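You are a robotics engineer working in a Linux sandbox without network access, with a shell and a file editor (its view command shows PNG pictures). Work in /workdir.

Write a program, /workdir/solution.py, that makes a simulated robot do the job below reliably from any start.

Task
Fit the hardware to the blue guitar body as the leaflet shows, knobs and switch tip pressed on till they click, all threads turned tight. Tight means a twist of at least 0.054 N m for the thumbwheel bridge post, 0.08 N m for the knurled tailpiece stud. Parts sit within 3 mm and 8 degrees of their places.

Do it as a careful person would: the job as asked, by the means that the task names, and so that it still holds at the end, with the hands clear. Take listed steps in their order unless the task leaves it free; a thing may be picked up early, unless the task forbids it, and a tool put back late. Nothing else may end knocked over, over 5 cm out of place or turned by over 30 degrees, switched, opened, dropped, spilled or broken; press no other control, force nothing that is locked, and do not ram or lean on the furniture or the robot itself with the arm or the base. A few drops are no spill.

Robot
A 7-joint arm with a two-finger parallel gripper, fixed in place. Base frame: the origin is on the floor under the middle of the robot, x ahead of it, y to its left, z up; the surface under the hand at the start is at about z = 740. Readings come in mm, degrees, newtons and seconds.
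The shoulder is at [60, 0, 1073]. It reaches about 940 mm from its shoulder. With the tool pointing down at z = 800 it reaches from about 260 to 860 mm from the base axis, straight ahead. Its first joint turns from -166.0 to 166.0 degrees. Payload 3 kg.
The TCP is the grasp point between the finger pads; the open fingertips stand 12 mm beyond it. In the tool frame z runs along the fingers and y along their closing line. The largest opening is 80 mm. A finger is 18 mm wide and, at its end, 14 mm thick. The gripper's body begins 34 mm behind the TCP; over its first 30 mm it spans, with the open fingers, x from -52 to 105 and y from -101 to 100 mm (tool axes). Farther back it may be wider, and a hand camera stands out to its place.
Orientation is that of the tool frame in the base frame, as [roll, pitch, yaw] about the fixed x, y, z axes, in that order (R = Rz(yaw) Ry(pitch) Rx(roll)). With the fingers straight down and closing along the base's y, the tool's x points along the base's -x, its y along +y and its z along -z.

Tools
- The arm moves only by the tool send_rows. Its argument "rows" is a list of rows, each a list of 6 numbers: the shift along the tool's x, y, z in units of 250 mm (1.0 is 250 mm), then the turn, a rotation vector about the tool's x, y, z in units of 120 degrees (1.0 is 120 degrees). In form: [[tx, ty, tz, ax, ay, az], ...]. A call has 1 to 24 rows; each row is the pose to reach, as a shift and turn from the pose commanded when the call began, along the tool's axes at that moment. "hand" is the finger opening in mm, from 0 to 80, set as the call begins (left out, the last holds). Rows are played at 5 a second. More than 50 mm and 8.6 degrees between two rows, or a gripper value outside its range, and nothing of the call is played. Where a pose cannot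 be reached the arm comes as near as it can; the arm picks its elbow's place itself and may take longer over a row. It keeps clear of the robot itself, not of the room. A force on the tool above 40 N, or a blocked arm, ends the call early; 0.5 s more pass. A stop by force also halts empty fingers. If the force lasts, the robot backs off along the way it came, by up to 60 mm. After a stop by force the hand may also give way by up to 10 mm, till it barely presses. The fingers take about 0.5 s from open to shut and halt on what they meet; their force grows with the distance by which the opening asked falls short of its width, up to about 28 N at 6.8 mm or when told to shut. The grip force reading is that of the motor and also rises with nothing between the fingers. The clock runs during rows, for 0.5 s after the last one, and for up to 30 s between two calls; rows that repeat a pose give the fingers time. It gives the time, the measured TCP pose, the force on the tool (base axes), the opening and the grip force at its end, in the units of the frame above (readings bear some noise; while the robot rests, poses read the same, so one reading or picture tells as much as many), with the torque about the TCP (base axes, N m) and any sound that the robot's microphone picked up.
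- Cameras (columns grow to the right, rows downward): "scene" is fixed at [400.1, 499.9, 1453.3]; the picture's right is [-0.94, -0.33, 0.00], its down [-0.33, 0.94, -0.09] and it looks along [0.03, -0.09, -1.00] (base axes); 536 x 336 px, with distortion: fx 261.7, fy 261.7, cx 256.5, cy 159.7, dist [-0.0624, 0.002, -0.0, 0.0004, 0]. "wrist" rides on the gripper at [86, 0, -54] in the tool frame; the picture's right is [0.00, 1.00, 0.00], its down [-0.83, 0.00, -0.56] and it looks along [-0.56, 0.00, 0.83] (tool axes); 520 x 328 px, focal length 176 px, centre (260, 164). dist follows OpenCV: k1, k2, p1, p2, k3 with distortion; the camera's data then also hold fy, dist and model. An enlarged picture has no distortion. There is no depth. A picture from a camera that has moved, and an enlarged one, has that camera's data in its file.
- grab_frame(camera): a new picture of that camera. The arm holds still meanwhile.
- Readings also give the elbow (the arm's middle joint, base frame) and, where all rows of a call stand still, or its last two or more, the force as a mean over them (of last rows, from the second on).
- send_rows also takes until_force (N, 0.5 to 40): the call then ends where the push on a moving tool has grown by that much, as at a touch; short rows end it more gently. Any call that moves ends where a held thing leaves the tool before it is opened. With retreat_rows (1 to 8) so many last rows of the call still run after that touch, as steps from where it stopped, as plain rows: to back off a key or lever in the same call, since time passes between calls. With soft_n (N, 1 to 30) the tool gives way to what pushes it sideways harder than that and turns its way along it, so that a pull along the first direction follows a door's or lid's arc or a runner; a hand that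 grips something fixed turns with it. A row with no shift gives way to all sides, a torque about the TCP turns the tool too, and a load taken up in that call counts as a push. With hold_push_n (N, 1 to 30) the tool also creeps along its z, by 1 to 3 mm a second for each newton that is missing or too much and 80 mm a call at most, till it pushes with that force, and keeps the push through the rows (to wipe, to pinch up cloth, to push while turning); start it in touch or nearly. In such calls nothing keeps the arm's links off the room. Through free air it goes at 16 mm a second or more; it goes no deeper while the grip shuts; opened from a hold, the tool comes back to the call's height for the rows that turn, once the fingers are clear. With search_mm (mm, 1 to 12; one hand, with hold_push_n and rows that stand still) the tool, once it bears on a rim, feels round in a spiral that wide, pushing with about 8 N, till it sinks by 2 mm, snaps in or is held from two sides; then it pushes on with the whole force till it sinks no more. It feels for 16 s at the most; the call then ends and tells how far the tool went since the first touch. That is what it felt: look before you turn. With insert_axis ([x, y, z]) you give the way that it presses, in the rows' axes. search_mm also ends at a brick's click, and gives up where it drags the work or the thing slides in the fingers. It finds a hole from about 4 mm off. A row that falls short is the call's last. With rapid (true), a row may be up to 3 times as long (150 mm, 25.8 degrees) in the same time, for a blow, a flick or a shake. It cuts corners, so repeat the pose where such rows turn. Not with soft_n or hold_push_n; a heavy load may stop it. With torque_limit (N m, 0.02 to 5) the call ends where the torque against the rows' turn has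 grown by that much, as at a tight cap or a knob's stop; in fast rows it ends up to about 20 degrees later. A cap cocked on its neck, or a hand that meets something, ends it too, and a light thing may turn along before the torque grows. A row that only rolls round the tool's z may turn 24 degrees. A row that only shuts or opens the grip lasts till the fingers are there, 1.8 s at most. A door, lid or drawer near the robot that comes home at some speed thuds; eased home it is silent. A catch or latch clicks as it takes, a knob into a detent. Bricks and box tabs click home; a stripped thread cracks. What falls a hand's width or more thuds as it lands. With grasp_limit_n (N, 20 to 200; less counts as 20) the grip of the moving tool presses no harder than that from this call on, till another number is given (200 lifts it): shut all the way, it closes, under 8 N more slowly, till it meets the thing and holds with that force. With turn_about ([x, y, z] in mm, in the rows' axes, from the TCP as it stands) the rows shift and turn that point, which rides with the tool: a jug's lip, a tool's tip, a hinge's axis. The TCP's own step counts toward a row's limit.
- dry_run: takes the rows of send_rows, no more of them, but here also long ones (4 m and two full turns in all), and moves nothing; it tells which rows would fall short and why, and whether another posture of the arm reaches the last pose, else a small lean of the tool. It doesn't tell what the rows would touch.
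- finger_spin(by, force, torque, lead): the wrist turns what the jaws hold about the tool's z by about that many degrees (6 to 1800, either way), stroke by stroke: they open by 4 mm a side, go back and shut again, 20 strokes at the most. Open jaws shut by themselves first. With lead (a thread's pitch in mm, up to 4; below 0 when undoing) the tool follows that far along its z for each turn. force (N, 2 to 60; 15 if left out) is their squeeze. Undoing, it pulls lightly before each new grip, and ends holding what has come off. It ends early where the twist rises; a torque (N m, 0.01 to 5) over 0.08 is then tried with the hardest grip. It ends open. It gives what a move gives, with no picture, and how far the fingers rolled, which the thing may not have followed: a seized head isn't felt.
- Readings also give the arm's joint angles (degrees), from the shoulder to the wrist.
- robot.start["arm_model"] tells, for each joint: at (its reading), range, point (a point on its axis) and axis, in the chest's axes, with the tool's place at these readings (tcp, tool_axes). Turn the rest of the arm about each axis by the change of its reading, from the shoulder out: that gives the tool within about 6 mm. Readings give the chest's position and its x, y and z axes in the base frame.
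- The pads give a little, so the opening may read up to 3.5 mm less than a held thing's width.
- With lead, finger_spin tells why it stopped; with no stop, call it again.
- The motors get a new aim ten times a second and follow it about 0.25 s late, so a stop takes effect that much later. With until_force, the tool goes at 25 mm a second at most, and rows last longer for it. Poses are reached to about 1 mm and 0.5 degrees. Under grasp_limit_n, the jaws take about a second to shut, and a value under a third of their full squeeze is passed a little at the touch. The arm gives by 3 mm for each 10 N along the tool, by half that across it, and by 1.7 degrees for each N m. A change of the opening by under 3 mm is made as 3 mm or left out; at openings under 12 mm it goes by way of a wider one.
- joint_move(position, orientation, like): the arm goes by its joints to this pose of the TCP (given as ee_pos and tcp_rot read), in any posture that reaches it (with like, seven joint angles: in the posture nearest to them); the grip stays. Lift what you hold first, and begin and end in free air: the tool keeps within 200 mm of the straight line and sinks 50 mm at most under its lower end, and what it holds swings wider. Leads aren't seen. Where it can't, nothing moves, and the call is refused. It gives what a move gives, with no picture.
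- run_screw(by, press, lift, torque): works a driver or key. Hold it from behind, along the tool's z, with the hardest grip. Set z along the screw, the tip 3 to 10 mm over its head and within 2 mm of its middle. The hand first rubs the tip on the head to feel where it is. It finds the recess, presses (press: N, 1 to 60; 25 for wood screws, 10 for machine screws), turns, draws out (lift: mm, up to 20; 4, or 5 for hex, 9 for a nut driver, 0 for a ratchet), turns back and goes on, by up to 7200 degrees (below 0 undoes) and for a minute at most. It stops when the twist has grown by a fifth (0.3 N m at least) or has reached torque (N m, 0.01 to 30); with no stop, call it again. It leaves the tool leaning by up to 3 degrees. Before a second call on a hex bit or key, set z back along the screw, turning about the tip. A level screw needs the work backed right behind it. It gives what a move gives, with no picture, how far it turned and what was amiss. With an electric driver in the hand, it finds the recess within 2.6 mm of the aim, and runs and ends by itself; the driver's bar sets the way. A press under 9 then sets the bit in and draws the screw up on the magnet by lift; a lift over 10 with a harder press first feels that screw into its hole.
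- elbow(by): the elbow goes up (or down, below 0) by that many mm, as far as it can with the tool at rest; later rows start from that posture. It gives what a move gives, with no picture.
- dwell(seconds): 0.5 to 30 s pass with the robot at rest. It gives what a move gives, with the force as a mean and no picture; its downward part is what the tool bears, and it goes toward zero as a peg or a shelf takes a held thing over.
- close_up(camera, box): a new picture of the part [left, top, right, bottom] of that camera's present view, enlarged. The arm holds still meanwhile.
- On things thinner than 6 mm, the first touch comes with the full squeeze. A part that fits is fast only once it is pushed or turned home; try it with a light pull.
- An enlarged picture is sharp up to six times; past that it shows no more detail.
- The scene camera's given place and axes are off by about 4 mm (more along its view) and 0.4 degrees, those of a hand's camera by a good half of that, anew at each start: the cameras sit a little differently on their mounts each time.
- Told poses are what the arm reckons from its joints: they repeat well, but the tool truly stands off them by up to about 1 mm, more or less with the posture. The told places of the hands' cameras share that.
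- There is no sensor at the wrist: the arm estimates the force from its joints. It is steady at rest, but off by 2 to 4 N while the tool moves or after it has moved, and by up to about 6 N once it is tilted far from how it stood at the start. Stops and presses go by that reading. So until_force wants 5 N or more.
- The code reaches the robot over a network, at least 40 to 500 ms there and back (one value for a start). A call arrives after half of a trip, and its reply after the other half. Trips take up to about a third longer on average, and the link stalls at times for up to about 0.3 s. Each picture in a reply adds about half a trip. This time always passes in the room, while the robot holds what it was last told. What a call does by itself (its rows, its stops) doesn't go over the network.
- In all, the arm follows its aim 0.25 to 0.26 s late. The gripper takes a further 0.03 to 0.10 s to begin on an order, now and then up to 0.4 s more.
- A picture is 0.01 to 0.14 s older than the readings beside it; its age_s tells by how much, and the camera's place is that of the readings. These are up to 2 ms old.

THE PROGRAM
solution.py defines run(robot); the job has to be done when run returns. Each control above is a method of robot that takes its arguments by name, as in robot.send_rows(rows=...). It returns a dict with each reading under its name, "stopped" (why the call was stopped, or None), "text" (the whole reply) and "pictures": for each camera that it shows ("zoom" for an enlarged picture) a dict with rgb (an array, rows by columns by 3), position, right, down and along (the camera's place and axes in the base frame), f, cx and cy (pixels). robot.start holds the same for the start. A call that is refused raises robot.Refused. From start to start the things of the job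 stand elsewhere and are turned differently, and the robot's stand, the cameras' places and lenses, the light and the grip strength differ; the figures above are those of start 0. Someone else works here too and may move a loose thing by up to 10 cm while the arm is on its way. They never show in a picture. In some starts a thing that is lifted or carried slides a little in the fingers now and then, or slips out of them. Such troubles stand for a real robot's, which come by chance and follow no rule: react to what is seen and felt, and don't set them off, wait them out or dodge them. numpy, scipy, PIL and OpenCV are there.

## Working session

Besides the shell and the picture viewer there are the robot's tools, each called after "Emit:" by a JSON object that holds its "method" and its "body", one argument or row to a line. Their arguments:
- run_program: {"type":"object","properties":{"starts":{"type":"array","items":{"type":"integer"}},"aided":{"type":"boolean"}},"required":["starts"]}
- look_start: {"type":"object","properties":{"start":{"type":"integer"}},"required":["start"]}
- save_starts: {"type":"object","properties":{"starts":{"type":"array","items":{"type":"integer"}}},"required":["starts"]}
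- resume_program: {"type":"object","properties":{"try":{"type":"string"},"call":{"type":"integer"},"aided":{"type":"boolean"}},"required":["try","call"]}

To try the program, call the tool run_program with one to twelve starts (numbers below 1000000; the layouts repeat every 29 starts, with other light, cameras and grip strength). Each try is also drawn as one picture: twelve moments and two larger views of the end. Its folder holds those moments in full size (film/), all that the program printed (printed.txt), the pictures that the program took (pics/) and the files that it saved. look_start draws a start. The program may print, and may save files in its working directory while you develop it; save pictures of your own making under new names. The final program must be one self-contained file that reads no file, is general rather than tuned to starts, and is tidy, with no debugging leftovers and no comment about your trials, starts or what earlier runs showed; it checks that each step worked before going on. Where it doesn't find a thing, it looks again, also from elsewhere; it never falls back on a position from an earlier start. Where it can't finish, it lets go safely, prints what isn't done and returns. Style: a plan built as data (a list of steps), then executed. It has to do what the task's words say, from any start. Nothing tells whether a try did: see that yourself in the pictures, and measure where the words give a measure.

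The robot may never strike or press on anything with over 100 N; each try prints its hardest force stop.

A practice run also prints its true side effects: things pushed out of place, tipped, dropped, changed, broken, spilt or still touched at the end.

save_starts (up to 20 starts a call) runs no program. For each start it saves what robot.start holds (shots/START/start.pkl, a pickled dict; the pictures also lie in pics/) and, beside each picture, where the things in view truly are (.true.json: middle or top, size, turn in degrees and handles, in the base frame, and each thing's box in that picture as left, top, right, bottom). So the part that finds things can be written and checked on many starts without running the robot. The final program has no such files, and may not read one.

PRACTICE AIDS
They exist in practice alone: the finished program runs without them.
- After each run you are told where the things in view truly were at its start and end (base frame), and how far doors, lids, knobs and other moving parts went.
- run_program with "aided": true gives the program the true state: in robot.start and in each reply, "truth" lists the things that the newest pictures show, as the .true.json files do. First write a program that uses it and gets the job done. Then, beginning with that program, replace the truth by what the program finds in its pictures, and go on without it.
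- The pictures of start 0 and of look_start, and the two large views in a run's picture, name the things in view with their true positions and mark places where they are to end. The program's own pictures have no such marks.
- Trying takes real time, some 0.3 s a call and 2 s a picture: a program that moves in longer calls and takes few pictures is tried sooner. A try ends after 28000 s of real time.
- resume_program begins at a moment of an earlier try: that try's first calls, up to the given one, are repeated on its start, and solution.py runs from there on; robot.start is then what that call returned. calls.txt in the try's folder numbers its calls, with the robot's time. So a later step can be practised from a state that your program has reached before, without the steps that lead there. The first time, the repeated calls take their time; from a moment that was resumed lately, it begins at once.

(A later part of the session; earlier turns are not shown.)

View /tmp/o.png

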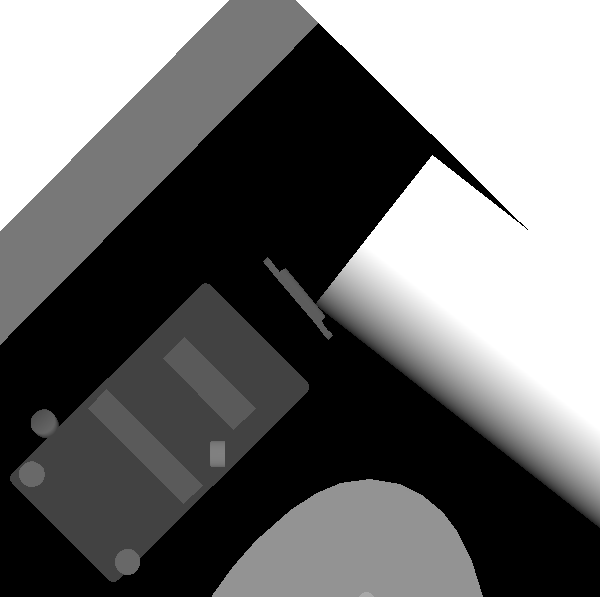

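```bash
cd /workdir; wc -l src/*.py; cat src/10_geometry.py src/20_models.py src/25_kinds.py
```

```text
   236 src/10_geometry.py
   144 src/20_models.py
   107 src/25_kinds.py
   233 src/30_vision.py
   173 src/35_colour.py
   245 src/40_bench.py
   340 src/50_arm.py
   271 src/60_eyes.py
   251 src/70_grasp.py
   168 src/80_hands.py
   379 src/85_fitting.py
    74 src/90_plan.py
  2621 total
"""Fits the hardware to the blue guitar body.

PLAN, near the end of this file, lists the parts in the leaflet's order, and run() works through it. Each part is
found by fitting a model of it to pictures from the hand camera, gripped (and first stood upright, if it lies badly),
brought to its seat by sight and by touch, and checked there before the next one is begun.
"""

import collections
import contextlib
import functools
import itertools
import time
from dataclasses import dataclass

import cv2
import numpy as np
from scipy import ndimage
from scipy.spatial import ConvexHull, Delaunay
from scipy.spatial.transform import Rotation

# ---------------------------------------------------------------------------
# Geometry: poses are 4 x 4 matrices, lengths are mm, angles are degrees.
# ---------------------------------------------------------------------------

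X, Y, Z = np.eye(3)


def pose(at=(0, 0, 0), axes=np.eye(3)):
    matrix = np.eye(4)
    matrix[:3, :3], matrix[:3, 3] = axes, at
    return matrix


def shift(x=0.0, y=0.0, z=0.0):
    return pose((x, y, z))


def turn(axis, degrees=1.0):
    return pose(axes=Rotation.from_rotvec(np.asarray(axis, float) * degrees, degrees=True).as_matrix())


def inverse(matrix):
    return pose(-matrix[:3, :3].T @ matrix[:3, 3], matrix[:3, :3].T)


def apply(matrix, points):
    return np.asarray(points, float) @ matrix[:3, :3].T + matrix[:3, 3]


def apply_each(matrices, points):
    return points @ matrices[:, :3, :3].transpose(0, 2, 1) + matrices[:, None, :3, 3]


def rotation_vector(matrix):
    return Rotation.from_matrix(matrix[:3, :3]).as_rotvec(degrees=True)


def unit(vectors):
    return vectors / np.maximum(np.linalg.norm(vectors, axis=-1, keepdims=True), 1e-9)


def angle_between(a, b):
    return float(np.degrees(np.arccos(np.clip(unit(a) @ unit(b), -1, 1))))


def heading(vector):
    return float(np.degrees(np.arctan2(vector[1], vector[0])))


def tilt_of(matrix):
    return angle_between(matrix[:3, 2], Z)


def swing(start, end):
    """The shortest turn that takes one direction to another."""
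    axis = np.cross(start, end)
    if np.linalg.norm(axis) < 1e-6:
        axis = np.cross(start, X if abs(start[0]) < 0.9 else Y)
    return turn(unit(axis), angle_between(start, end))


def circle(radius, x=0.0, y=0.0, sides=None, phase=0.0):
    sides = sides or (16 if radius < 4.2 else 32)
    angles = np.radians(phase) + np.arange(sides) * 2 * np.pi / sides
    return np.c_[x + radius * np.cos(angles), y + radius * np.sin(angles)]


def rectangle(width, length, corner=0.0, x=0.0, y=0.0):
    steps = np.linspace(0, 90, 9 if corner > 4 else 5) if corner else [45]
    return np.array([(x + sx * (width / 2 - corner) + corner * np.cos(np.radians(90 * k + a)),
                      y + sy * (length / 2 - corner) + corner * np.sin(np.radians(90 * k + a)))
                     for k, (sx, sy) in enumerate([(1, 1), (-1, 1), (-1, -1), (1, -1)]) for a in steps])


def level(outline, z):
    return np.c_[outline, np.full(len(outline), float(z))]


def slab(outline, bottom, top):
    return np.vstack([level(outline, bottom), level(outline, top)])


def box(centre, *reach):
    """The corners of a box that reaches so far along each axis."""
    return centre + np.array(list(itertools.product(*[(-r, r) for r in reach])), float)


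def lattice(reach, step):
    """Offsets out to the given reach along each axis."""
    axes = [np.arange(-np.floor(r / step), np.floor(r / step) + 1) * step for r in reach]
    return np.stack(np.meshgrid(*axes, indexing="ij"), -1).reshape(-1, 3)


def lathe(*profile, x=0.0, y=0.0):
    """A convex body of revolution from (radius, height) pairs."""
    sides = len(circle(max(radius for radius, _ in profile)))
    return np.vstack([level(circle(radius, x, y, sides), z) for radius, z in profile])


class Solid:
    """A convex piece of one material."""

    def __init__(self, points, material=None):
        self.points, self.material = np.asarray(points, float), material
        self.hull = ConvexHull(self.points)
        self.planes = np.unique(np.round(self.hull.equations, 6), axis=0)
        self.centre = (self.points.min(0) + self.points.max(0)) / 2
        self.radius = np.linalg.norm(self.points - self.centre, axis=1).max()

    def depth_of(self, points):
        """How far each point lies inside (negative: outside)."""
        return -(points @ self.planes[:, :3].T + self.planes[:, 3]).max(1)

    def hides(self, points, eye, slack=0.15):
        """Which points the piece covers when seen from the eye."""
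        rays = eye - points
        near = np.linalg.norm(np.cross(unit(rays), self.centre - points), axis=1) < self.radius
        height = points[near] @ self.planes[:, :3].T + self.planes[:, 3] + slack
        rate = rays[near] @ self.planes[:, :3].T
        crossing = -height / np.where(np.abs(rate) < 1e-9, 1e-9, rate)
        enter = np.where(rate <= -1e-9, crossing, 0).max(1, initial=0)
        leave = np.where(rate > -1e-9, crossing, 1).min(1, initial=1)
        near[near] = enter < leave
        return near


class Shape:
    """Convex solids and flat markings, sampled along their edges and over their faces."""

    def __init__(self, solids, markings=(), spacing=1.37):
        self.solids = [Solid(*solid) for solid in solids]
        self.markings = markings
        segments = [segment for solid in self.solids for segment in self._edges(solid)]
        for outline, normal, _ in markings:
            segments += [(a, b, normal, normal, True) for a, b in zip(outline, np.roll(outline, 1, 0))]
        samples = []
        for a, b, first, second, sharp in segments:
            length = np.linalg.norm(b - a)
            count = int(np.ceil(length / spacing))
            samples += [(*(a + (b - a) * (k + 0.5) / count), *((b - a) / length), *first, *second,
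                         sharp, length / count) for k in range(count)]
        samples = np.array(samples)
        at, first, second = samples[:, :3], samples[:, 6:9], samples[:, 9:12]
        outward, across = 0.1 * unit(first + second), 0.1 * unit(first - second)
        buried = self.contains(at + outward + 2 * across) & self.contains(at + outward - 2 * across)
        seam = ~self.contains(at + outward) & (self.contains(at + across) | self.contains(at - across))
        samples = samples[~buried & ~seam]
        self.at, self.tangent = samples[:, :3], samples[:, 3:6]
        self.first, self.second = samples[:, 6:9], samples[:, 9:12]
        self.sharp, self.length = samples[:, 12] > 0, samples[:, 13]
        self.corners = np.vstack([solid.points for solid in self.solids] + [m[0] for m in markings])
        self.centre = (self.corners.min(0) + self.corners.max(0)) / 2
        self.radius = np.linalg.norm(self.corners - self.centre, axis=1).max()

    @staticmethod
    def _edges(solid):
        hull, edges = solid.hull, {}
        for face, (corners, neighbours) in enumerate(zip(hull.simplices, hull.neighbors)):
            for k, other in enumerate(neighbours):
                first, second = hull.equations[face, :3], hull.equations[other, :3]
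                if face < other and first @ second < 0.9999:
                    a, b = sorted(np.delete(corners, k))
                    if np.linalg.norm(solid.points[a] - solid.points[b]) > 1e-3:
                        edges[a, b] = (solid.points[a], solid.points[b], first, second, first @ second < 0.85)
        return [edges[key] for key in sorted(edges)]

    def contains(self, points):
        inside = np.zeros(len(points), bool)
        for solid in self.solids:
            inside |= solid.depth_of(points) > 0.005
        return inside

    def hides(self, points, eye):
        hidden = np.zeros(len(points), bool)
        for solid in self.solids:
            hidden |= solid.hides(points, eye)
        return hidden

    def visible_edges(self, eye):
        """Indices of the edge samples that show from an eye point in the shape's frame."""
        rays = eye - self.at
        first, second = (rays * self.first).sum(1) > 0, (rays * self.second).sum(1) > 0
        chosen = np.flatnonzero((first != second) | (self.sharp & first))
        return chosen[~self.hides(self.at[chosen], eye)]


@dataclass(eq=False)
class Thing:
    """A shape at a place."""

    shape: Shape
    place: np.ndarray
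    name: str = ""

    @property
    def centre(self):
        return apply(self.place, self.shape.centre)

    @property
    def corners(self):
        return apply(self.place, self.shape.corners)

    def moved(self, motion):
        return Thing(self.shape, motion @ self.place, self.name)

    def overlaps(self, other):
        """Whether the two could not both be where they are."""
        small, big = sorted((self, other), key=lambda thing: thing.shape.radius)
        points = apply(inverse(big.place) @ small.place, small.shape.at)
        return np.linalg.norm(small.centre - big.centre) < 8 or big.shape.contains(points).mean() > 0.2

    def hides(self, points, eye):
        if not (np.linalg.norm(np.cross(unit(eye - points), self.centre - points), axis=1) < self.shape.radius).any():
            return np.zeros(len(points), bool)
        back = inverse(self.place)
        return self.shape.hides(apply(back, points), apply(back, eye))


# ---------------------------------------------------------------------------
# What the things look like. A part's frame has z up and its origin under its middle.
# ---------------------------------------------------------------------------

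def humbucker(colour):
    solids = [(slab(rectangle(38, 70, 2), 0, 10), "chrome"), (slab(rectangle(37.5, 69.5, 5), 10, 25.5), "black")]
    solids += [(slab(rectangle(18.8, 69.6, 9.39, x=x), 25.5, 27.3), colour) for x in (-9.5, 9.5)]
    poles = [(level(circle(2.2, x, 10.2 * k - 25.5), 27.6), Z, "chrome") for x in (-9.5, 9.5) for k in range(6)]
    return Shape(solids, poles)


def pickup_ring():
    rim = rectangle(49, 91, 2.5)
    solids = []
    for side in (1, -1):
        end = np.vstack([rim[rim[:, 1] * side > 0], [[24.5, 36.2 * side], [-24.5, 36.2 * side]]])
        solids += [(slab(end, 0, 7), "cream"), (slab(rectangle(4.5, 72.4, x=22.25 * side), 0, 7), "cream")]
    return Shape(solids)


def bridge_post():
    return Shape([(lathe((1.6, 0), (2.4, 2), (2.4, 8)), "chrome"), (lathe((8.35, 8), (8.35, 12)), "chrome"),
                  (lathe((2, 12), (2, 23), (1.05, 24.1)), "chrome")])


def tailpiece_stud():
    return Shape([(lathe((3.05, 0), (3.95, 2.5), (3.95, 9)), "gold"), (lathe((7.3, 9), (7.3, 10.3)), "gold"),
                  (lathe((3.6, 10.3), (3.6, 17.4)), "gold"), (lathe((7.4, 17.4), (7.4, 23.4)), "gold")])


def bridge():
    saddles = [(np.vstack([level(rectangle(8.6, 8, y=y), 9), level(rectangle(0.6, 8, y=y), 12.6)]), "chrome")
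               for y in 10.35 * np.arange(6) - 25.9]
    holes = [(level(circle(2.5, 0, y), 9), Z, None) for y in (-37, 37)]
    return Shape([(slab(rectangle(14, 88, 6.99), 0, 9), "chrome"), *saddles], holes)


def tailpiece():
    """The slots open towards +x."""
    bar = np.vstack([slab(rectangle(17.7, 63.4), 0, 8), level(rectangle(16.6, 63), 10), level(rectangle(14, 62), 11.4),
                     level(rectangle(10, 60), 12)])
    hook = ([(-8.9, 31.7), (8.9, 31.7), (8.9, 35.3), (5.7, 36.8), (-8.9, 36.8)],
            [(-8.9, 36.8), (-4.6, 36.8), (-4.6, 45.1), (-8.9, 45.1)],
            [(-8.9, 45.1), (5.7, 45.1), (8.9, 46.6), (8.9, 50.5), (-6.2, 50.5), (-8.9, 47.5)])
    hooks = [slab(np.array(piece) * (1, side), 0, 5.3) for piece in hook for side in (1, -1)]
    return Shape([(points, "gold") for points in (bar, *hooks)])


def knob(colour):
    return Shape([(lathe((12.4, 0), (12.4, 13), (11.7, 14)), colour)], [(level(circle(8.1), 14.2), Z, "chrome")])


def switch_washer():
    return Shape([(lathe((16.9, 0), (16.9, 1.6)), "cream")], [(level(circle(6.3), 1.6), Z, None)])


def switch_tip():
    return Shape([(lathe((4.9, 0), (5.05, 13), (4.05, 16.1), (0.5, 17)), "orange")])


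@functools.lru_cache(maxsize=64)
def fingers(opening):
    """Both fingers in the tool's frame."""
    def bar(*sections):
        return np.array([(side * half, y + opening / 2, z) for half, inner, outer, z in sections
                         for side in (1, -1) for y in (inner, outer)])
    pieces = [(bar((6.2, 0.01, 8.6, 12), (8.7, 0.01, 8.55, 9.9), (8.8, 0.01, 8, -5.3)), "black"),
              (bar((6.2, 8.62, 13.3, 12), (8.7, 8.57, 13.35, 9.9), (8.8, 8.02, 13.4, -5.3)), "chrome"),
              (bar((8.6, 6.95, 14.6, -5.32), (10.7, 16.25, 24, -22.5)), "chrome"),
              (bar((10.7, 16.25, 24, -22.52), (10.7, 16.25, 24.2, -34)), "chrome")]
    return Shape([(points * (1, side, 1), material) for points, material in pieces for side in (1, -1)])


# The guitar's frame lies in its top face, with x towards the neck.
BRIDGE_CAVITY, NECK_CAVITY = (-6.5, 0), (88.5, 0)
POST_BUSHINGS, STUD_BUSHINGS = ((-48.5, 37), (-48.5, -37)), ((-96.5, 41), (-96.5, -41))
VOLUME_SHAFTS, TONE_SHAFTS = ((-46.5, -82), (-68.6, -126)), ((-118.5, -82), (-140.6, -122))
SWITCH = (138.5, 92)


def guitar_top():
    markings = [(level(rectangle(40, 72, x=x), 0), Z, None) for x, _ in (BRIDGE_CAVITY, NECK_CAVITY)]
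    for bushings, radii in ((POST_BUSHINGS, (2.45, 5.0)), (STUD_BUSHINGS, (3.9, 6.6))):
        markings += [(level(circle(radius, *at), 0.1), Z, None) for at in bushings for radius in radii]
    solids = []
    for x, y in VOLUME_SHAFTS + TONE_SHAFTS:
        solids += [(slab(circle(6.7, x, y, 6), 0, 2), "chrome"),
                   (lathe((2.8, 2), (2.8, 11.2), (2, 12), x=x, y=y), "gold")]
    x, y = SWITCH
    solids += [(lathe((5.9, 0), (5.9, 3.5), (4.85, 5), x=x, y=y), "chrome"),
               (lathe((1.95, 5), (1.95, 17), (1.2, 18), x=x, y=y), "chrome")]
    return Shape(solids, markings)


GUITAR_OUTLINE = np.array([
    (-216, 5), (-213, 50), (-207, 80), (-197, 104), (-180, 128), (-155, 146), (-130, 154), (-105, 156), (-80, 153),
    (-50, 142), (-20, 127), (10, 114), (35, 105), (50, 103), (65, 106), (100, 116), (130, 122), (160, 125), (185, 121),
    (205, 112), (215, 101), (216, 91), (210, 84), (185, 75), (168, 65), (161, 52), (167, 38), (168, 29), (143, 29),
    (119, 29), (119, -29), (136, -29), (152, -29), (141, -44), (137, -54), (141, -63), (155, -75), (175, -84),
    (184, -93), (181, -104), (170, -113), (150, -119), (130, -121), (107, -119), (80, -112), (55, -107), (40, -106),
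    (25, -110), (5, -122), (-20, -137), (-50, -148), (-80, -155), (-105, -157), (-130, -154), (-155, -144),
    (-180, -123), (-197, -96), (-208, -65), (-214, -30)], float)
GUITAR_HEIGHT = 44


def guitar_body():
    contour = GUITAR_OUTLINE.astype(np.float32)
    triangles = [corners for corners in GUITAR_OUTLINE[Delaunay(GUITAR_OUTLINE).simplices]
                 if cv2.pointPolygonTest(contour, tuple(corners.mean(0)), True) > 0.01]
    solids = [(slab(corners, -GUITAR_HEIGHT, 0), "blue") for corners in triangles]
    solids.append((slab(rectangle(73, 58, x=155.5), -GUITAR_HEIGHT, -16), "bare wood"))
    markings = [(level(rectangle(40, 72, x=x), 0), Z, "bare wood") for x, _ in (BRIDGE_CAVITY, NECK_CAVITY)]
    for a, b in zip(GUITAR_OUTLINE, np.roll(GUITAR_OUTLINE, 1, 0)):
        inward = 2.5 * unit(b - a) @ [[0, 1], [-1, 0]]
        markings.append((level(np.array([a, b, b + inward, a + inward]), 0), Z, "cream"))
    return Shape(solids, markings, spacing=4.1)


def bridge_board():
    holes = [(level(circle(radius, x, -20), 17), Z, "black")
             for x, radius in ((-51, 2.7), (-17, 2.7), (17, 4.3), (51, 4.3))]
    return Shape([(slab(rectangle(150, 280, 8), 0, 9), "walnut"), (slab(rectangle(135, 26, y=-20), 9, 17), "maple"),
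                  (slab(rectangle(100, 30, y=70), 9, 17), "walnut")], holes, spacing=2.9)


def pickup_board():
    return Shape([(slab(rectangle(150, 280, 8), 0, 9), "walnut"), (lathe((10, 9), (10, 17), x=-30, y=-108), "walnut"),
                  (lathe((6, 17), (6, 21), x=-30, y=-108), "maple"),
                  (lathe((1.7, 9), (1.7, 19), x=35, y=-108), "maple")], spacing=2.9)


def mat(width, depth):
    """With the strips of table top on both sides of it, where a part may also get to."""
    strips = [(level(rectangle(110, depth, x=side * (width / 2 + 55)), 0), Z, material)
              for side in (1, -1) for material in ("mat", "table")]
    return Shape([(slab(rectangle(width, depth), -1, 0), "mat")], strips, spacing=50)


def leaflet():
    """Its frame is under the middle of its lower edge, and it leans back on its stand towards +y."""
    corners = [(x, y, z) for x in (-212, 212) for y, z in ((0, 2), (150, 260), (153, 260), (190, 0))]
    return Shape([(np.array(corners, float), "paper")], spacing=4.1)


def leanings(*tilts):
    """Attitudes of a round part: for each tilt, a group with that tilt in all directions."""
    return [[turn(Z, yaw) @ turn(Y, tilt)
             for yaw in np.linspace(0, 360, int(14 * np.sin(np.radians(tilt))) + 1, endpoint=False)] for tilt in tilts]


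def headings(*rolls, symmetric=True):
    """Attitudes of a long part: for each roll about its long axis, groups with the yaws of half a turn."""
    return [[turn(Z, first + yaw) @ turn(Y, roll) for yaw in range(0, 180, 6)]
            for roll in rolls for first in ((0,) if symmetric and roll % 180 == 0 else (0, 180))]


ROUND = leanings(0, 25, 49, 70, 90, 120, 150, 180)


@dataclass(eq=False)
class Hold:
    """A way to grip a part: a point of it that lies between the pads, so far beyond the TCP.

    The spins are the ways round that the hand may stand. A final hold also suits the part's seat. A rolled one is for
    a long part that lies on its side or on its back.
    """

    at: tuple
    width: float
    depth: float
    spins: tuple = tuple(range(0, 360, 15))
    cost: float = 0.0
    final: bool = True
    rolled: float = 0.0


def crosswise(height, width, depth, offsets, steady=40):
    """Holds across a long part, at and beside its middle. Those within the steady distance are final."""
    return [Hold((0, y, height), width, depth, (90, 270), abs(y) / 20, abs(y) <= steady)
            for y in sorted({0, *offsets, *np.negative(offsets)})]


def edgewise(width, depth, offsets, up):
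    """Holds on the top and the underside of a long part that lies on either side, so far up from its middle."""
    return [Hold((-side * up, y, width / 2), width, depth, (90, 270), abs(y) / 20, False, side * 90)
            for side in (1, -1) for y in sorted({*offsets, *np.negative(offsets)})]


BRIDGE_HOLDS = [*crosswise(6.5, 14, 9.5, (10, 20, 29), 10), *edgewise(12.6, 7.5, (0, 10, 20), 0),
                *edgewise(9, 3, (40,), 4.5)]
TAILPIECE_HOLDS = [*crosswise(5, 17.7, 9.5, (5, 10, 20), 5), *edgewise(12, 5, (0, 10, 20), 2)]
HUMBUCKER_HOLDS = [*crosswise(24, 37.5, 7.5, (9, 18)),
                   Hold((0, 0, 24), 69.5, 7.5, (0, 180), cost=1), Hold((0, 0, 13), 69.5, 3, (0, 180), cost=2)]
RING_HOLDS = [*crosswise(4, 49, 9.8, (12, 24, 34)),
              *[Hold((x, 0, 4), 4.5, 9.8, (90, 270), cost=1) for x in (-22.25, 22.25)],
              *[Hold((0, y, 4), 9.3, 9.8, (0, 180), cost=1) for y in (-40.85, 40.85)]]
KNOB_HOLDS = [Hold((0, 0, 7), 24.8, 7.5), Hold((0, 0, 10), 24.8, 7.5, cost=0.5)]
STUD_HOLDS = [Hold((0, 0, 20.4), 14.8, 3.6), Hold((0, 0, 20.4), 14.8, 7.5, cost=0.3),
              Hold((0, 0, 15), 14.8, 3.6, cost=0.6)]
POST_HOLDS = [Hold((0, 0, 18), 4, 7.5), Hold((0, 0, 20.5), 4, 7.5, cost=0.5), Hold((0, 0, 20.5), 4, 9, cost=0.9),
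              Hold((0, 0, 10), 16.7, 6.5, cost=1.5)]


@dataclass(eq=False)
class Kind:
    """A sort of part: how it looks, how it may lie, how it is held and at which tilts it can be let go."""

    name: str
    count: int
    shape: Shape
    attitudes: list
    holds: list
    rests: tuple = (0,)

    @property
    def round(self):
        return self.attitudes is ROUND

    @property
    def yaws(self):
        """The ways round in which it fits."""
        return range(0, 360, 15) if self.round else (0,) if self.name == "tailpiece" else (0, 180)

    def area(self):
        """About how many square mm it covers."""
        spots = lattice((55, 55, 0), 1.0)
        return float(self.shape.hides(spots - 9 * Z, np.array([3000, 0, 9000])).sum())

    def length(self):
        """About how many mm of its edges show."""
        return self.shape.length[self.shape.visible_edges(np.array([60, 0, 150]))].sum()


KINDS = {kind.name: kind for kind in [
    Kind("cream humbucker", 1, humbucker("cream"), headings(0, 20, 180, 90), HUMBUCKER_HOLDS, (0, 30, 90, 112)),
    Kind("black humbucker", 1, humbucker("black"), headings(0, 20, 180, 90), HUMBUCKER_HOLDS, (0, 30, 90, 112)),
    Kind("ring", 2, pickup_ring(), headings(0), RING_HOLDS),
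    Kind("tailpiece", 1, tailpiece(), headings(0, 180, 270, 90, symmetric=False), TAILPIECE_HOLDS),
    Kind("bridge", 1, bridge(), headings(0, 30, 151, 90), BRIDGE_HOLDS),
    Kind("washer", 1, switch_washer(), ROUND, [Hold((0, 0, 0.8), 33.8, 9.7)]),
    Kind("gold knob", 2, knob("amber"), ROUND, KNOB_HOLDS, (0, 22, 90, 180)),
    Kind("black knob", 2, knob("black"), ROUND, KNOB_HOLDS, (0, 22, 90, 180)),
    Kind("stud", 2, tailpiece_stud(), ROUND, STUD_HOLDS, (0, 90, 120, 180)),
    Kind("post", 2, bridge_post(), ROUND, POST_HOLDS, (49, 62, 120)),
    Kind("tip", 1, switch_tip(), ROUND, [Hold((0, 0, 9), 10, 6), Hold((0, 0, 12), 10, 7.5, cost=0.5)], (0, 90)),
]}
BATCHES = [list(group) for _, group in itertools.groupby(KINDS.values(), lambda kind: (kind.round, kind.area > 400))]
```

```bash
cd /workdir; cat src/30_vision.py src/35_colour.py
```

```text
# ---------------------------------------------------------------------------
# Pictures, and fitting shapes to their edges.
# ---------------------------------------------------------------------------

class View:
    """A picture with its camera, and the things that the hand puts in the line of sight."""

    def __init__(self, rgb, camera, focal, middle, screens=()):
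        self.rgb, self.camera, self.focal, self.middle, self.screens = rgb, camera, focal, middle, list(screens)
        self.smooth = cv2.GaussianBlur(rgb.astype(np.float32), (0, 0), 0.8)
        self.size = np.array(rgb.shape[1::-1])

    @classmethod
    def of(cls, picture, correction=np.eye(4), screens=()):
        rgb, focal, middle = picture["rgb"], picture["f"], np.array([picture["cx"], picture["cy"]]) - 0.5
        if picture.get("dist") is not None:
            lens, ideal = (np.array([[focal, 0, middle[0]], [0, f, middle[1]], [0, 0, 1]])
                           for f in (picture["fy"], focal))
            rgb = cv2.undistort(rgb, lens, np.asarray(picture["dist"], float), None, ideal)
        axes = Rotation.from_matrix(np.c_[picture["right"], picture["down"], picture["along"]]).as_matrix()
        return cls(rgb, pose(picture["position"], axes) @ correction, focal, middle, screens)

    def levelled(self, points, scale):
        """The view turned to look straight down on some points at scale pixels per mm, and which pixels it fills."""
        camera = pose(self.eye, np.diag([1.0, -1, -1]))
        local = apply(inverse(camera), points)
        focal = scale * local[:, 2].mean()
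        pixels = focal * local[:, :2] / np.maximum(local[:, 2:], local[:, 2].mean() / 2)
        middle, size = -pixels.min(0), np.ptp(pixels, axis=0).astype(int) + 2
        rays = np.dstack([(np.indices(size).T - middle) / focal, np.ones(size[::-1])]) * (1, -1, -1)
        source = self.project(self.eye + 100 * rays)[0]
        finer = self.focal / self.project(points.mean(0))[1] / scale
        rgb = cv2.GaussianBlur(self.rgb, (0, 0), float(np.clip(0.4 * finer, 0.3, 4)))
        rgb = cv2.remap(rgb, source.astype(np.float32), None, cv2.INTER_LINEAR, borderMode=cv2.BORDER_REPLICATE)
        return View(rgb, camera, focal, middle, self.screens), self.inside(source, 0)

    @property
    def eye(self):
        return self.camera[:3, 3]

    def project(self, points):
        local = (points - self.eye) @ self.camera[:3, :3]
        depth = np.maximum(local[..., 2], 1.0)
        return self.middle + self.focal * local[..., :2] / depth[..., None], depth

    def rays(self, pixels):
        flat = (np.asarray(pixels, float) - self.middle) / self.focal
        return np.concatenate([flat, np.ones_like(flat[..., :1])], -1) @ self.camera[:3, :3].T

    def on_level(self, pixels, z):
        rays = self.rays(pixels)
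        return self.eye + rays * ((z - self.eye[2]) / np.minimum(rays[..., 2:], -1e-3))

    def inside(self, pixels, margin=2):
        return ((pixels > margin) & (pixels < self.size - 1 - margin)).all(-1)

    def unscreened(self, points, screens=()):
        clear = np.ones(len(points), bool)
        for thing in [*self.screens, *screens]:
            clear &= ~thing.hides(points, self.eye)
        return clear

    def outline(self, shape, place, screens=()):
        """The shape's visible edge samples: indices, pixels, normals and pixels per mm."""
        chosen = shape.visible_edges(apply(inverse(place), self.eye))
        points = apply(place, shape.at[chosen])
        pixels, depth = self.project(points)
        along = self.project(points + 0.1 * shape.tangent[chosen] @ place[:3, :3].T)[0] - pixels
        scale = self.focal / depth
        keep = self.inside(pixels) & (np.linalg.norm(along, axis=1) > 0.02 * scale)
        keep[keep] = self.unscreened(points[keep], screens)
        return chosen[keep], pixels[keep], unit(along[keep]) @ [[0, 1], [-1, 0]], scale[keep]

    def contrast(self, pixels, normals, reach):
        """How strongly the colour steps across each sample, at every pixel within reach."""
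        steps = np.arange(-reach - 1, reach + 2)[:, None]
        line = pixels[:, None] + steps * normals[:, None]
        side = (normals @ [[0, 1], [-1, 0]])[:, None]
        left, centre, right = (
            cv2.remap(self.smooth, (line + k * side).astype(np.float32), None, cv2.INTER_LINEAR,
                      borderMode=cv2.BORDER_REPLICATE) for k in (-1.5, 0, 1.5))
        colour = (left + centre + right) / 3
        across = np.linalg.norm(colour[:, 2:] - colour[:, :-2], axis=2) / 2
        lengthwise = np.linalg.norm(right - left, axis=2)[:, 1:-1] / 3
        return np.maximum(across - lengthwise, 0) / (colour.mean((1, 2))[:, None] + 40)

    def match(self, shape, place, reach, screens=()):
        """Pairs the shape's edge samples with picture edges up to reach mm away."""
        chosen, pixels, normals, scale = self.outline(shape, place, screens)
        if not len(chosen):
            return chosen, pixels, normals, scale, np.zeros(0)
        span = int(np.clip(np.ceil(reach * np.median(scale)), 2, 40)) + 1
        contrast = self.contrast(pixels, normals, span)
        before, middle, after = contrast[:, :-2], contrast[:, 1:-1], contrast[:, 2:]
        offsets = np.arange(1 - span, span)
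        strength = middle ** 2 / (middle ** 2 + EDGE_CONTRAST ** 2) * ((middle >= before) & (middle >= after))
        best = (strength * np.sqrt(middle) * np.exp(-1.5 * (offsets / span) ** 2)).argmax(1)
        pick = np.arange(len(best)), best
        bend = np.maximum(2 * middle[pick] - before[pick] - after[pick], 1e-9)
        found = offsets[best] + np.clip((after[pick] - before[pick]) / (2 * bend), -0.5, 0.5)
        return chosen, pixels + found[:, None] * normals, normals, scale, strength[pick] * shape.length[chosen]

    def residuals(self, thing, match, reach):
        """For the matched samples of a thing: their places, errors, gradients and weights."""
        chosen, found, normals, scale, weight = match
        points = apply(thing.place, thing.shape.at[chosen])
        error, gradient = self.misfit(points, found, normals, scale)
        return points, error, gradient, weight / (1 + (error / np.maximum(0.5 * reach, 0.7 / scale)) ** 2) ** 2

    def misfit(self, points, found, normals, scale):
        """Distances (mm) from projected points to their matched edges, and gradients by the points."""
        pixels, depth = self.project(points)
        slope = np.c_[normals, -(normals * (pixels - self.middle)).sum(1) / self.focal]
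        gradient = slope @ self.camera[:3, :3].T * (self.focal / depth / scale)[:, None]
        return ((pixels - found) * normals).sum(1) / scale, gradient


EDGE_CONTRAST = 0.04
REACHES = (2.0, 1.5, 1.0, 0.7, 0.5, 0.4)


def nudge(place, step, pivot):
    """Shifts a pose by step[:3] and turns it by the rotation vector step[3:] about a pivot."""
    return pose(pivot + step[:3]) @ turn(step[3:]) @ pose(-pivot) @ place


def fit(shape, place, views, reaches=REACHES, give=(30, 30, 30, 30, 30, 30), screens=()):
    """Moves a shape onto its edges in the views; give is how freely it shifts and turns (base axes)."""
    start, stiffness = place, np.diag(0.2 / np.square(give))
    for reach in reaches:
        matches = [(view, view.match(shape, place, reach, screens)) for view in views]
        for _ in range(3):
            pivot = apply(place, shape.centre)
            moved = np.r_[pivot - apply(start, shape.centre), rotation_vector(place @ inverse(start))]
            normal, pull = stiffness.copy(), stiffness @ moved
            for view, match in matches:
                points, error, gradient, weight = view.residuals(Thing(shape, place), match, reach)
                rows = np.c_[gradient, np.radians(np.cross(points - pivot, gradient))]
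                normal += rows.T @ (rows * weight[:, None])
                pull += rows.T @ (weight * error)
            place = nudge(place, -np.linalg.solve(normal, pull), pivot)
    return place


def fit_camera(sights, unknown):
    """The change of a camera's place that best fits pairs of a view and a thing in it. One thing moves as well."""
    stiffness = np.diag(0.2 / np.square((3, 3, 5, 0.3, 0.3, 0.3, 9, 9, 9, 0.01, 0.01, 3)))
    change, moved = np.eye(4), np.zeros(12)
    for reach in (2.5, *REACHES):
        matches = [(view, thing, view.match(thing.shape, thing.place, reach)) for view, thing in sights]
        for _ in range(3):
            normal, pull = stiffness.copy(), stiffness @ moved
            for view, thing, match in matches:
                points, error, gradient, weight = view.residuals(thing, match, reach)
                by_eye, by_thing = (np.radians(np.cross(points - pivot, gradient))
                                    for pivot in (view.eye, thing.centre))
                axes, free = view.camera[:3, :3], thing is unknown
                rows = np.c_[-gradient @ axes, -by_eye @ axes, free * gradient, free * by_thing]
                normal += rows.T @ (rows * weight[:, None])
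                pull += rows.T @ (weight * error)
            step = -np.linalg.solve(normal, pull)
            moved, motion = moved + step, pose(step[:3]) @ turn(step[3:6])
            change, unknown.place = change @ motion, nudge(unknown.place, step[6:], unknown.centre)
            for view, _ in sights:
                view.camera = view.camera @ motion
    return change


def edge_support(shape, place, views, screens=(), slack=0.3):
    """The length of the shape's visible edges that the views bear out, and their whole length."""
    borne = whole = 0.0
    for view in views:
        chosen, found, normals, scale, weight = view.match(shape, place, slack, screens)
        error = view.misfit(apply(place, shape.at[chosen]), found, normals, scale)[0]
        borne += (weight * np.exp(-0.5 * (error / np.maximum(slack, 0.8 / scale)) ** 2)).sum()
        whole += shape.length[chosen].sum()
    return borne, whole


class EdgeMap:
    """A view's edges by direction, widened so that roughly placed shapes can be scored on them."""

    DIRECTIONS = 8

    def __init__(self, view, near, grain):
        self.view = view
        scale = view.focal / view.project(near)[1]
        size = np.round(view.size * min(1.0, 3.0 / grain / scale)).astype(int)
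        image = cv2.resize(view.rgb.astype(np.float32), size, interpolation=cv2.INTER_AREA)
        image = cv2.GaussianBlur(image, (0, 0), 0.8)
        dx, dy = (cv2.Sobel(image, cv2.CV_32F, *order, scale=1 / 8) for order in ((1, 0), (0, 1)))
        xx, xy, yy = (dx * dx).sum(2), (dx * dy).sum(2), (dy * dy).sum(2)
        brightness = cv2.blur(image.mean(2), (5, 5)) + 40
        self.size = np.round(view.size * min(1.0, 1.5 / grain / scale)).astype(int)
        layers = []
        for angle in np.arange(self.DIRECTIONS) * np.pi / self.DIRECTIONS:
            c, s = np.float32(np.cos(angle)), np.float32(np.sin(angle))
            across = np.maximum(c * c * xx + 2 * c * s * xy + s * s * yy, 0)
            contrast = np.maximum(np.sqrt(across) - 1.5 * np.sqrt(np.maximum(xx + yy - across, 0)), 0) / brightness
            layer = contrast ** 2 / (contrast ** 2 + EDGE_CONTRAST ** 2) * (across / (xx + yy + 1e-6))
            layer = cv2.resize(cv2.dilate(layer, np.ones((3, 3))), self.size, interpolation=cv2.INTER_AREA)
            layers.append(cv2.GaussianBlur(layer, (0, 0), 0.6) - 0.3)
        self.layers = self.padded = np.array(layers)
        self.pad = 0

    def cells(self, pixels):
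        return (pixels + 0.5) * self.size / self.view.size - 0.5

    def scores(self, shape, place, offsets):
        """The shape's score at each offset from a place."""
        chosen, pixels, normals, _ = self.view.outline(shape, place)
        angles = np.arctan2(normals[:, 1], normals[:, 0])
        layers = np.round(angles * self.DIRECTIONS / np.pi).astype(int) % self.DIRECTIONS
        weights = shape.length[chosen]
        centre = apply(place, shape.centre)
        moves = self.cells(self.view.project(centre + offsets)[0]) - self.cells(self.view.project(centre)[0])
        low, high = np.floor(moves.min(0)).astype(int), np.ceil(moves.max(0)).astype(int) + 1
        pad = int(max(np.abs(low).max(), np.abs(high).max())) + 1
        if self.pad < pad:
            self.pad, self.padded = pad, np.pad(self.layers, ((0, 0), (pad, pad), (pad, pad)))
        windows = np.lib.stride_tricks.sliding_window_view(self.padded, (high - low)[::-1], (1, 2))
        column, row = (np.round(self.cells(pixels)).astype(int) + low + self.pad).T
        total = np.tensordot(weights.astype(np.float32), windows[layers, row, column], 1)
        return ndimage.map_coordinates(total, (moves - low).T[::-1], order=1, mode="nearest")


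def search(shape, places, edge_maps, offsets):
    """The best of the places, at its best offset."""
    scores = np.array([sum(edges.scores(shape, place, offsets) for edges in edge_maps) for place in places])
    which, offset = np.unravel_index(scores.argmax(), scores.shape)
    return pose(offsets[offset]) @ places[which]


# ---------------------------------------------------------------------------
# Colours, and finding things by their colours and edges.
# ---------------------------------------------------------------------------

# Each material from deep shade to glare, in a light that gives the mat the colour MAT_GREEN. Gold also mirrors the mat.
MAT_GREEN = (95, 112, 95)
COLOURS = {
    "mat": [(42, 50, 42), (65, 76, 64), (91, 107, 90), (118, 136, 116)],
    "walnut": [(60, 43, 33), (90, 66, 52), (120, 90, 74), (150, 116, 98)],
    "maple": [(87, 63, 39), (140, 110, 75), (198, 162, 116), (254, 207, 152), (310, 250, 185)],
    "bare wood": [(12, 29, 38), (45, 30, 18), (76, 49, 29), (111, 78, 52), (148, 103, 68), (189, 135, 85)],
    "blue": [(13, 28, 37), (20, 45, 62), (38, 86, 128), (60, 102, 144), (104, 131, 164), (140, 156, 182),
             (180, 186, 204)],
    "paper": [(48, 73, 97), (106, 122, 130), (109, 103, 94), (184, 170, 156), (225, 210, 194)],
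    "cream": [(99, 83, 61), (150, 132, 105), (207, 184, 148), (255, 226, 188), (320, 290, 240)],
    "black": [(20, 17, 15), (40, 36, 34), (60, 55, 52), (90, 84, 78)],
    "chrome": [(65, 60, 52), (101, 94, 84), (147, 137, 125), (207, 194, 181), (280, 262, 245), (400, 400, 400)],
    "gold": [(75, 42, 8), (102, 65, 10), (146, 104, 35), (215, 160, 54), (290, 224, 105), (380, 300, 150),
             (450, 380, 224), (80, 66, 22), (116, 88, 16), (165, 125, 30)],
    "amber": [(87, 53, 10), (130, 85, 20), (182, 120, 30), (200, 140, 60), (241, 181, 112), (280, 208, 153)],
    "orange": [(90, 42, 10), (140, 68, 18), (192, 100, 32), (220, 130, 80)],
}


def greenish(rgb):
    red, green, blue = np.moveaxis(rgb.astype(float), -1, 0)
    return (green > 1.02 * red + 2) & (green > 1.02 * blue + 2)


class Palette:
    """How like each material the colours of one camera are."""

    def __init__(self, view):
        gain = np.median(view.rgb[greenish(view.rgb)], axis=0) / MAT_GREEN
        bins = self.tint(np.indices((64, 64, 64)).reshape(3, -1).T * 4 + 1.5)
        self.tables = {None: np.ones(len(bins), np.float32)}
        for material, colours in COLOURS.items():
            tints = self.tint(np.minimum([0.6 * np.array(colours[0]), *colours] * gain, 255))
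            likeness = [self.nearness(bins, tint) for tint in tints]
            self.tables[material] = np.max([0.5 * likeness[0], *likeness[1:]], 0)

    @staticmethod
    def tint(rgb):
        red, green, blue = np.log(rgb + 25, dtype=np.float32).T
        return np.c_[(red - green) / 0.05, (blue - green) / 0.075, (red + 2 * green + blue) / 0.8]

    @staticmethod
    def nearness(tints, tint):
        return 1 / (1 + np.square(np.square(tints - tint).sum(-1) / 4))

    def likeness(self, material, view):
        return self.tables[material][(view.rgb.astype(np.int32) >> 2) @ (4096, 64, 1)]

    def plainness(self, view, where):
        """How like the usual colour of a region each pixel is."""
        tints = self.tint(view.rgb.reshape(-1, 3).astype(float)).reshape(view.rgb.shape)
        return self.nearness(tints, np.median(tints[where], axis=0)) if where.any() else 0.0


def patches(view, shape, place):
    """The polygons (in 16ths of a pixel) that a shape covers in a view, with their materials, from far to near."""
    camera = inverse(view.camera) @ place
    eye = inverse(camera)[:3, 3]
    pieces = [(solid.points, solid.material)
              for solid in sorted(shape.solids, key=lambda solid: -np.square(solid.centre - eye).sum())]
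    pieces += [(outline, material) for outline, normal, material in shape.markings if normal @ (eye - outline[0]) > 0]
    for points, material in pieces:
        points = apply(camera, points)
        ahead = points[:, 2] > 20
        if not ahead.all():
            front, behind = points[ahead, None], points[~ahead]
            cuts = front + (behind - front) * (front[..., 2:] - 20) / (front[..., 2:] - behind[:, 2:])
            points = np.vstack([points[ahead], cuts.reshape(-1, 3)])
        if len(points):
            yield cv2.convexHull(np.int32(16 * (view.middle + view.focal * points[:, :2] / points[:, 2:]))), material


class ColourMap:
    """How much better each material explains a view's pixels than the things known to be there."""

    def __init__(self, view, palette, known, frame, scale):
        view, filled = view.levelled(frame, scale)
        self.view, self.palette, self.layers = view, palette, {}
        masks = {material: np.zeros(view.size[::-1], np.uint8) for material in ("mat", "table", "paper", None)}
        for thing in [*known, *view.screens]:
            for polygon, material in patches(view, thing.shape, thing.place):
                mask = masks.setdefault(material, np.zeros_like(masks[None]))
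                cv2.fillConvexPoly(mask, polygon, 1, shift=4)
        brush = np.ones((2 * int(np.ceil(scale)) + 1,) * 2)
        unknown = masks[None] + cv2.dilate(masks["paper"], brush, iterations=3)
        self.counts, table = np.float32(filled & (masks["mat"] > unknown)), masks.pop("table")
        fits = [cv2.dilate(mask, brush) * palette.likeness(material, view) for material, mask in masks.items()]
        self.explained = np.max([*fits, table * palette.plainness(view, table * self.counts > 0)], 0).astype(np.float32)

    def layer(self, material):
        if material not in self.layers:
            gain = self.palette.likeness(material, self.view) - self.explained
            self.layers[material] = np.maximum(gain, -0.4 if material == "chrome" else -1) * self.counts
        return self.layers[material]

    def scores(self, shape, attitude, centres):
        """With the shape's centre at each point: the area (square mm) it explains anew, and the share of it in view."""
        result = np.zeros((2, len(centres)))
        pixels = self.view.project(centres)[0]
        seen = self.view.inside(pixels, -1)
        if not seen.any():
            return result
        middle = centres[seen].mean(0)
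        pieces = list(patches(self.view, shape, pose(middle) @ attitude @ pose(-shape.centre)))
        materials = sorted({material for _, material in pieces if material})
        corners = np.vstack([polygon[:, 0] for polygon, _ in pieces]) // 16
        low, size = corners.min(0), np.ptp(corners, axis=0) + 2
        template = np.zeros((*size[::-1], len(materials)), np.float32)
        for polygon, material in pieces:
            cv2.fillConvexPoly(template, polygon - 16 * low, [float(material == m) for m in materials], shift=4)
        pixel, distance = self.view.project(middle)
        moves = np.round(pixels[seen] - pixel).astype(int)
        first = moves.min(0)

        def overlap(image, weights):
            window = cv2.warpAffine(image, np.c_[np.eye(2), -low - first], size + moves.max(0) - first,
                                    flags=cv2.INTER_NEAREST)
            return cv2.matchTemplate(window, weights, cv2.TM_CCORR)[tuple((moves - first).T[::-1])]

        result[0, seen] = sum(overlap(self.layer(material), template[..., k]) for k, material in enumerate(materials))
        result[1, seen] = overlap(self.counts, template.sum(2)) / max(template.sum(), 1)
        return result * [[(distance / self.view.focal) ** 2], [1]]

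    def blobs(self, material, radius, centres):
        """How much more of a material there is within a radius of each point than round about, and if it is in view."""
        pixels, depth = self.view.project(centres)
        seen = self.view.inside(pixels, 0)
        layer, scale = np.maximum(self.layer(material), 0), self.view.focal / np.median(depth)
        inner, outer = (cv2.GaussianBlur(layer, (0, 0), k * radius * scale) for k in (0.5, 1.0))
        return np.array([ndimage.map_coordinates(image, pixels.T[::-1], order=0) * seen
                         for image in (inner - 1.5 * outer, self.counts)])


def mean_over_views(results):
    total, share = sum(results)
    return total / np.maximum(share, 1)


def by_colour(maps, shape):
    """A function that scores a shape in an attitude at many centres by the area that it explains."""
    return lambda attitude, centres: mean_over_views(colours.scores(shape, attitude, centres) for colours in maps)


def peaks(scores, centres, count, apart):
    """The indices of the highest scores at places well apart."""
    scores, found = scores.copy(), []
    for _ in range(count):
        found.append(scores.argmax())
        scores[np.linalg.norm(centres - centres[found[-1]], axis=1) < apart] = -np.inf
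    return found


def likeliest(score, shape, attitudes, centres):
    """The highest score of a shape in any of the attitudes at any of the centres, and its place there."""
    scores = np.array([score(attitude, centres) for attitude in attitudes])
    which, spot = np.unravel_index(scores.argmax(), scores.shape)
    return scores.max(), pose(centres[spot]) @ attitudes[which] @ pose(-shape.centre)


def improve(score, shape, place, axes, steps, reach=0):
    """Turns and shifts a shape, step by step, to where it scores highest. The first shift may reach farther."""
    for step, axis in itertools.product(steps, axes):
        attitudes = [pose(axes=place[:3, :3]) @ turn(axis, angle) for angle in sorted({0, step, -step})]
        offsets = lattice((2.4 + reach, 2.4 + reach, 4), 1.2 if reach else 0.8)
        (best, place), reach = likeliest(score, shape, attitudes, apply(place, shape.centre) + offsets), 0
    return best, place
```

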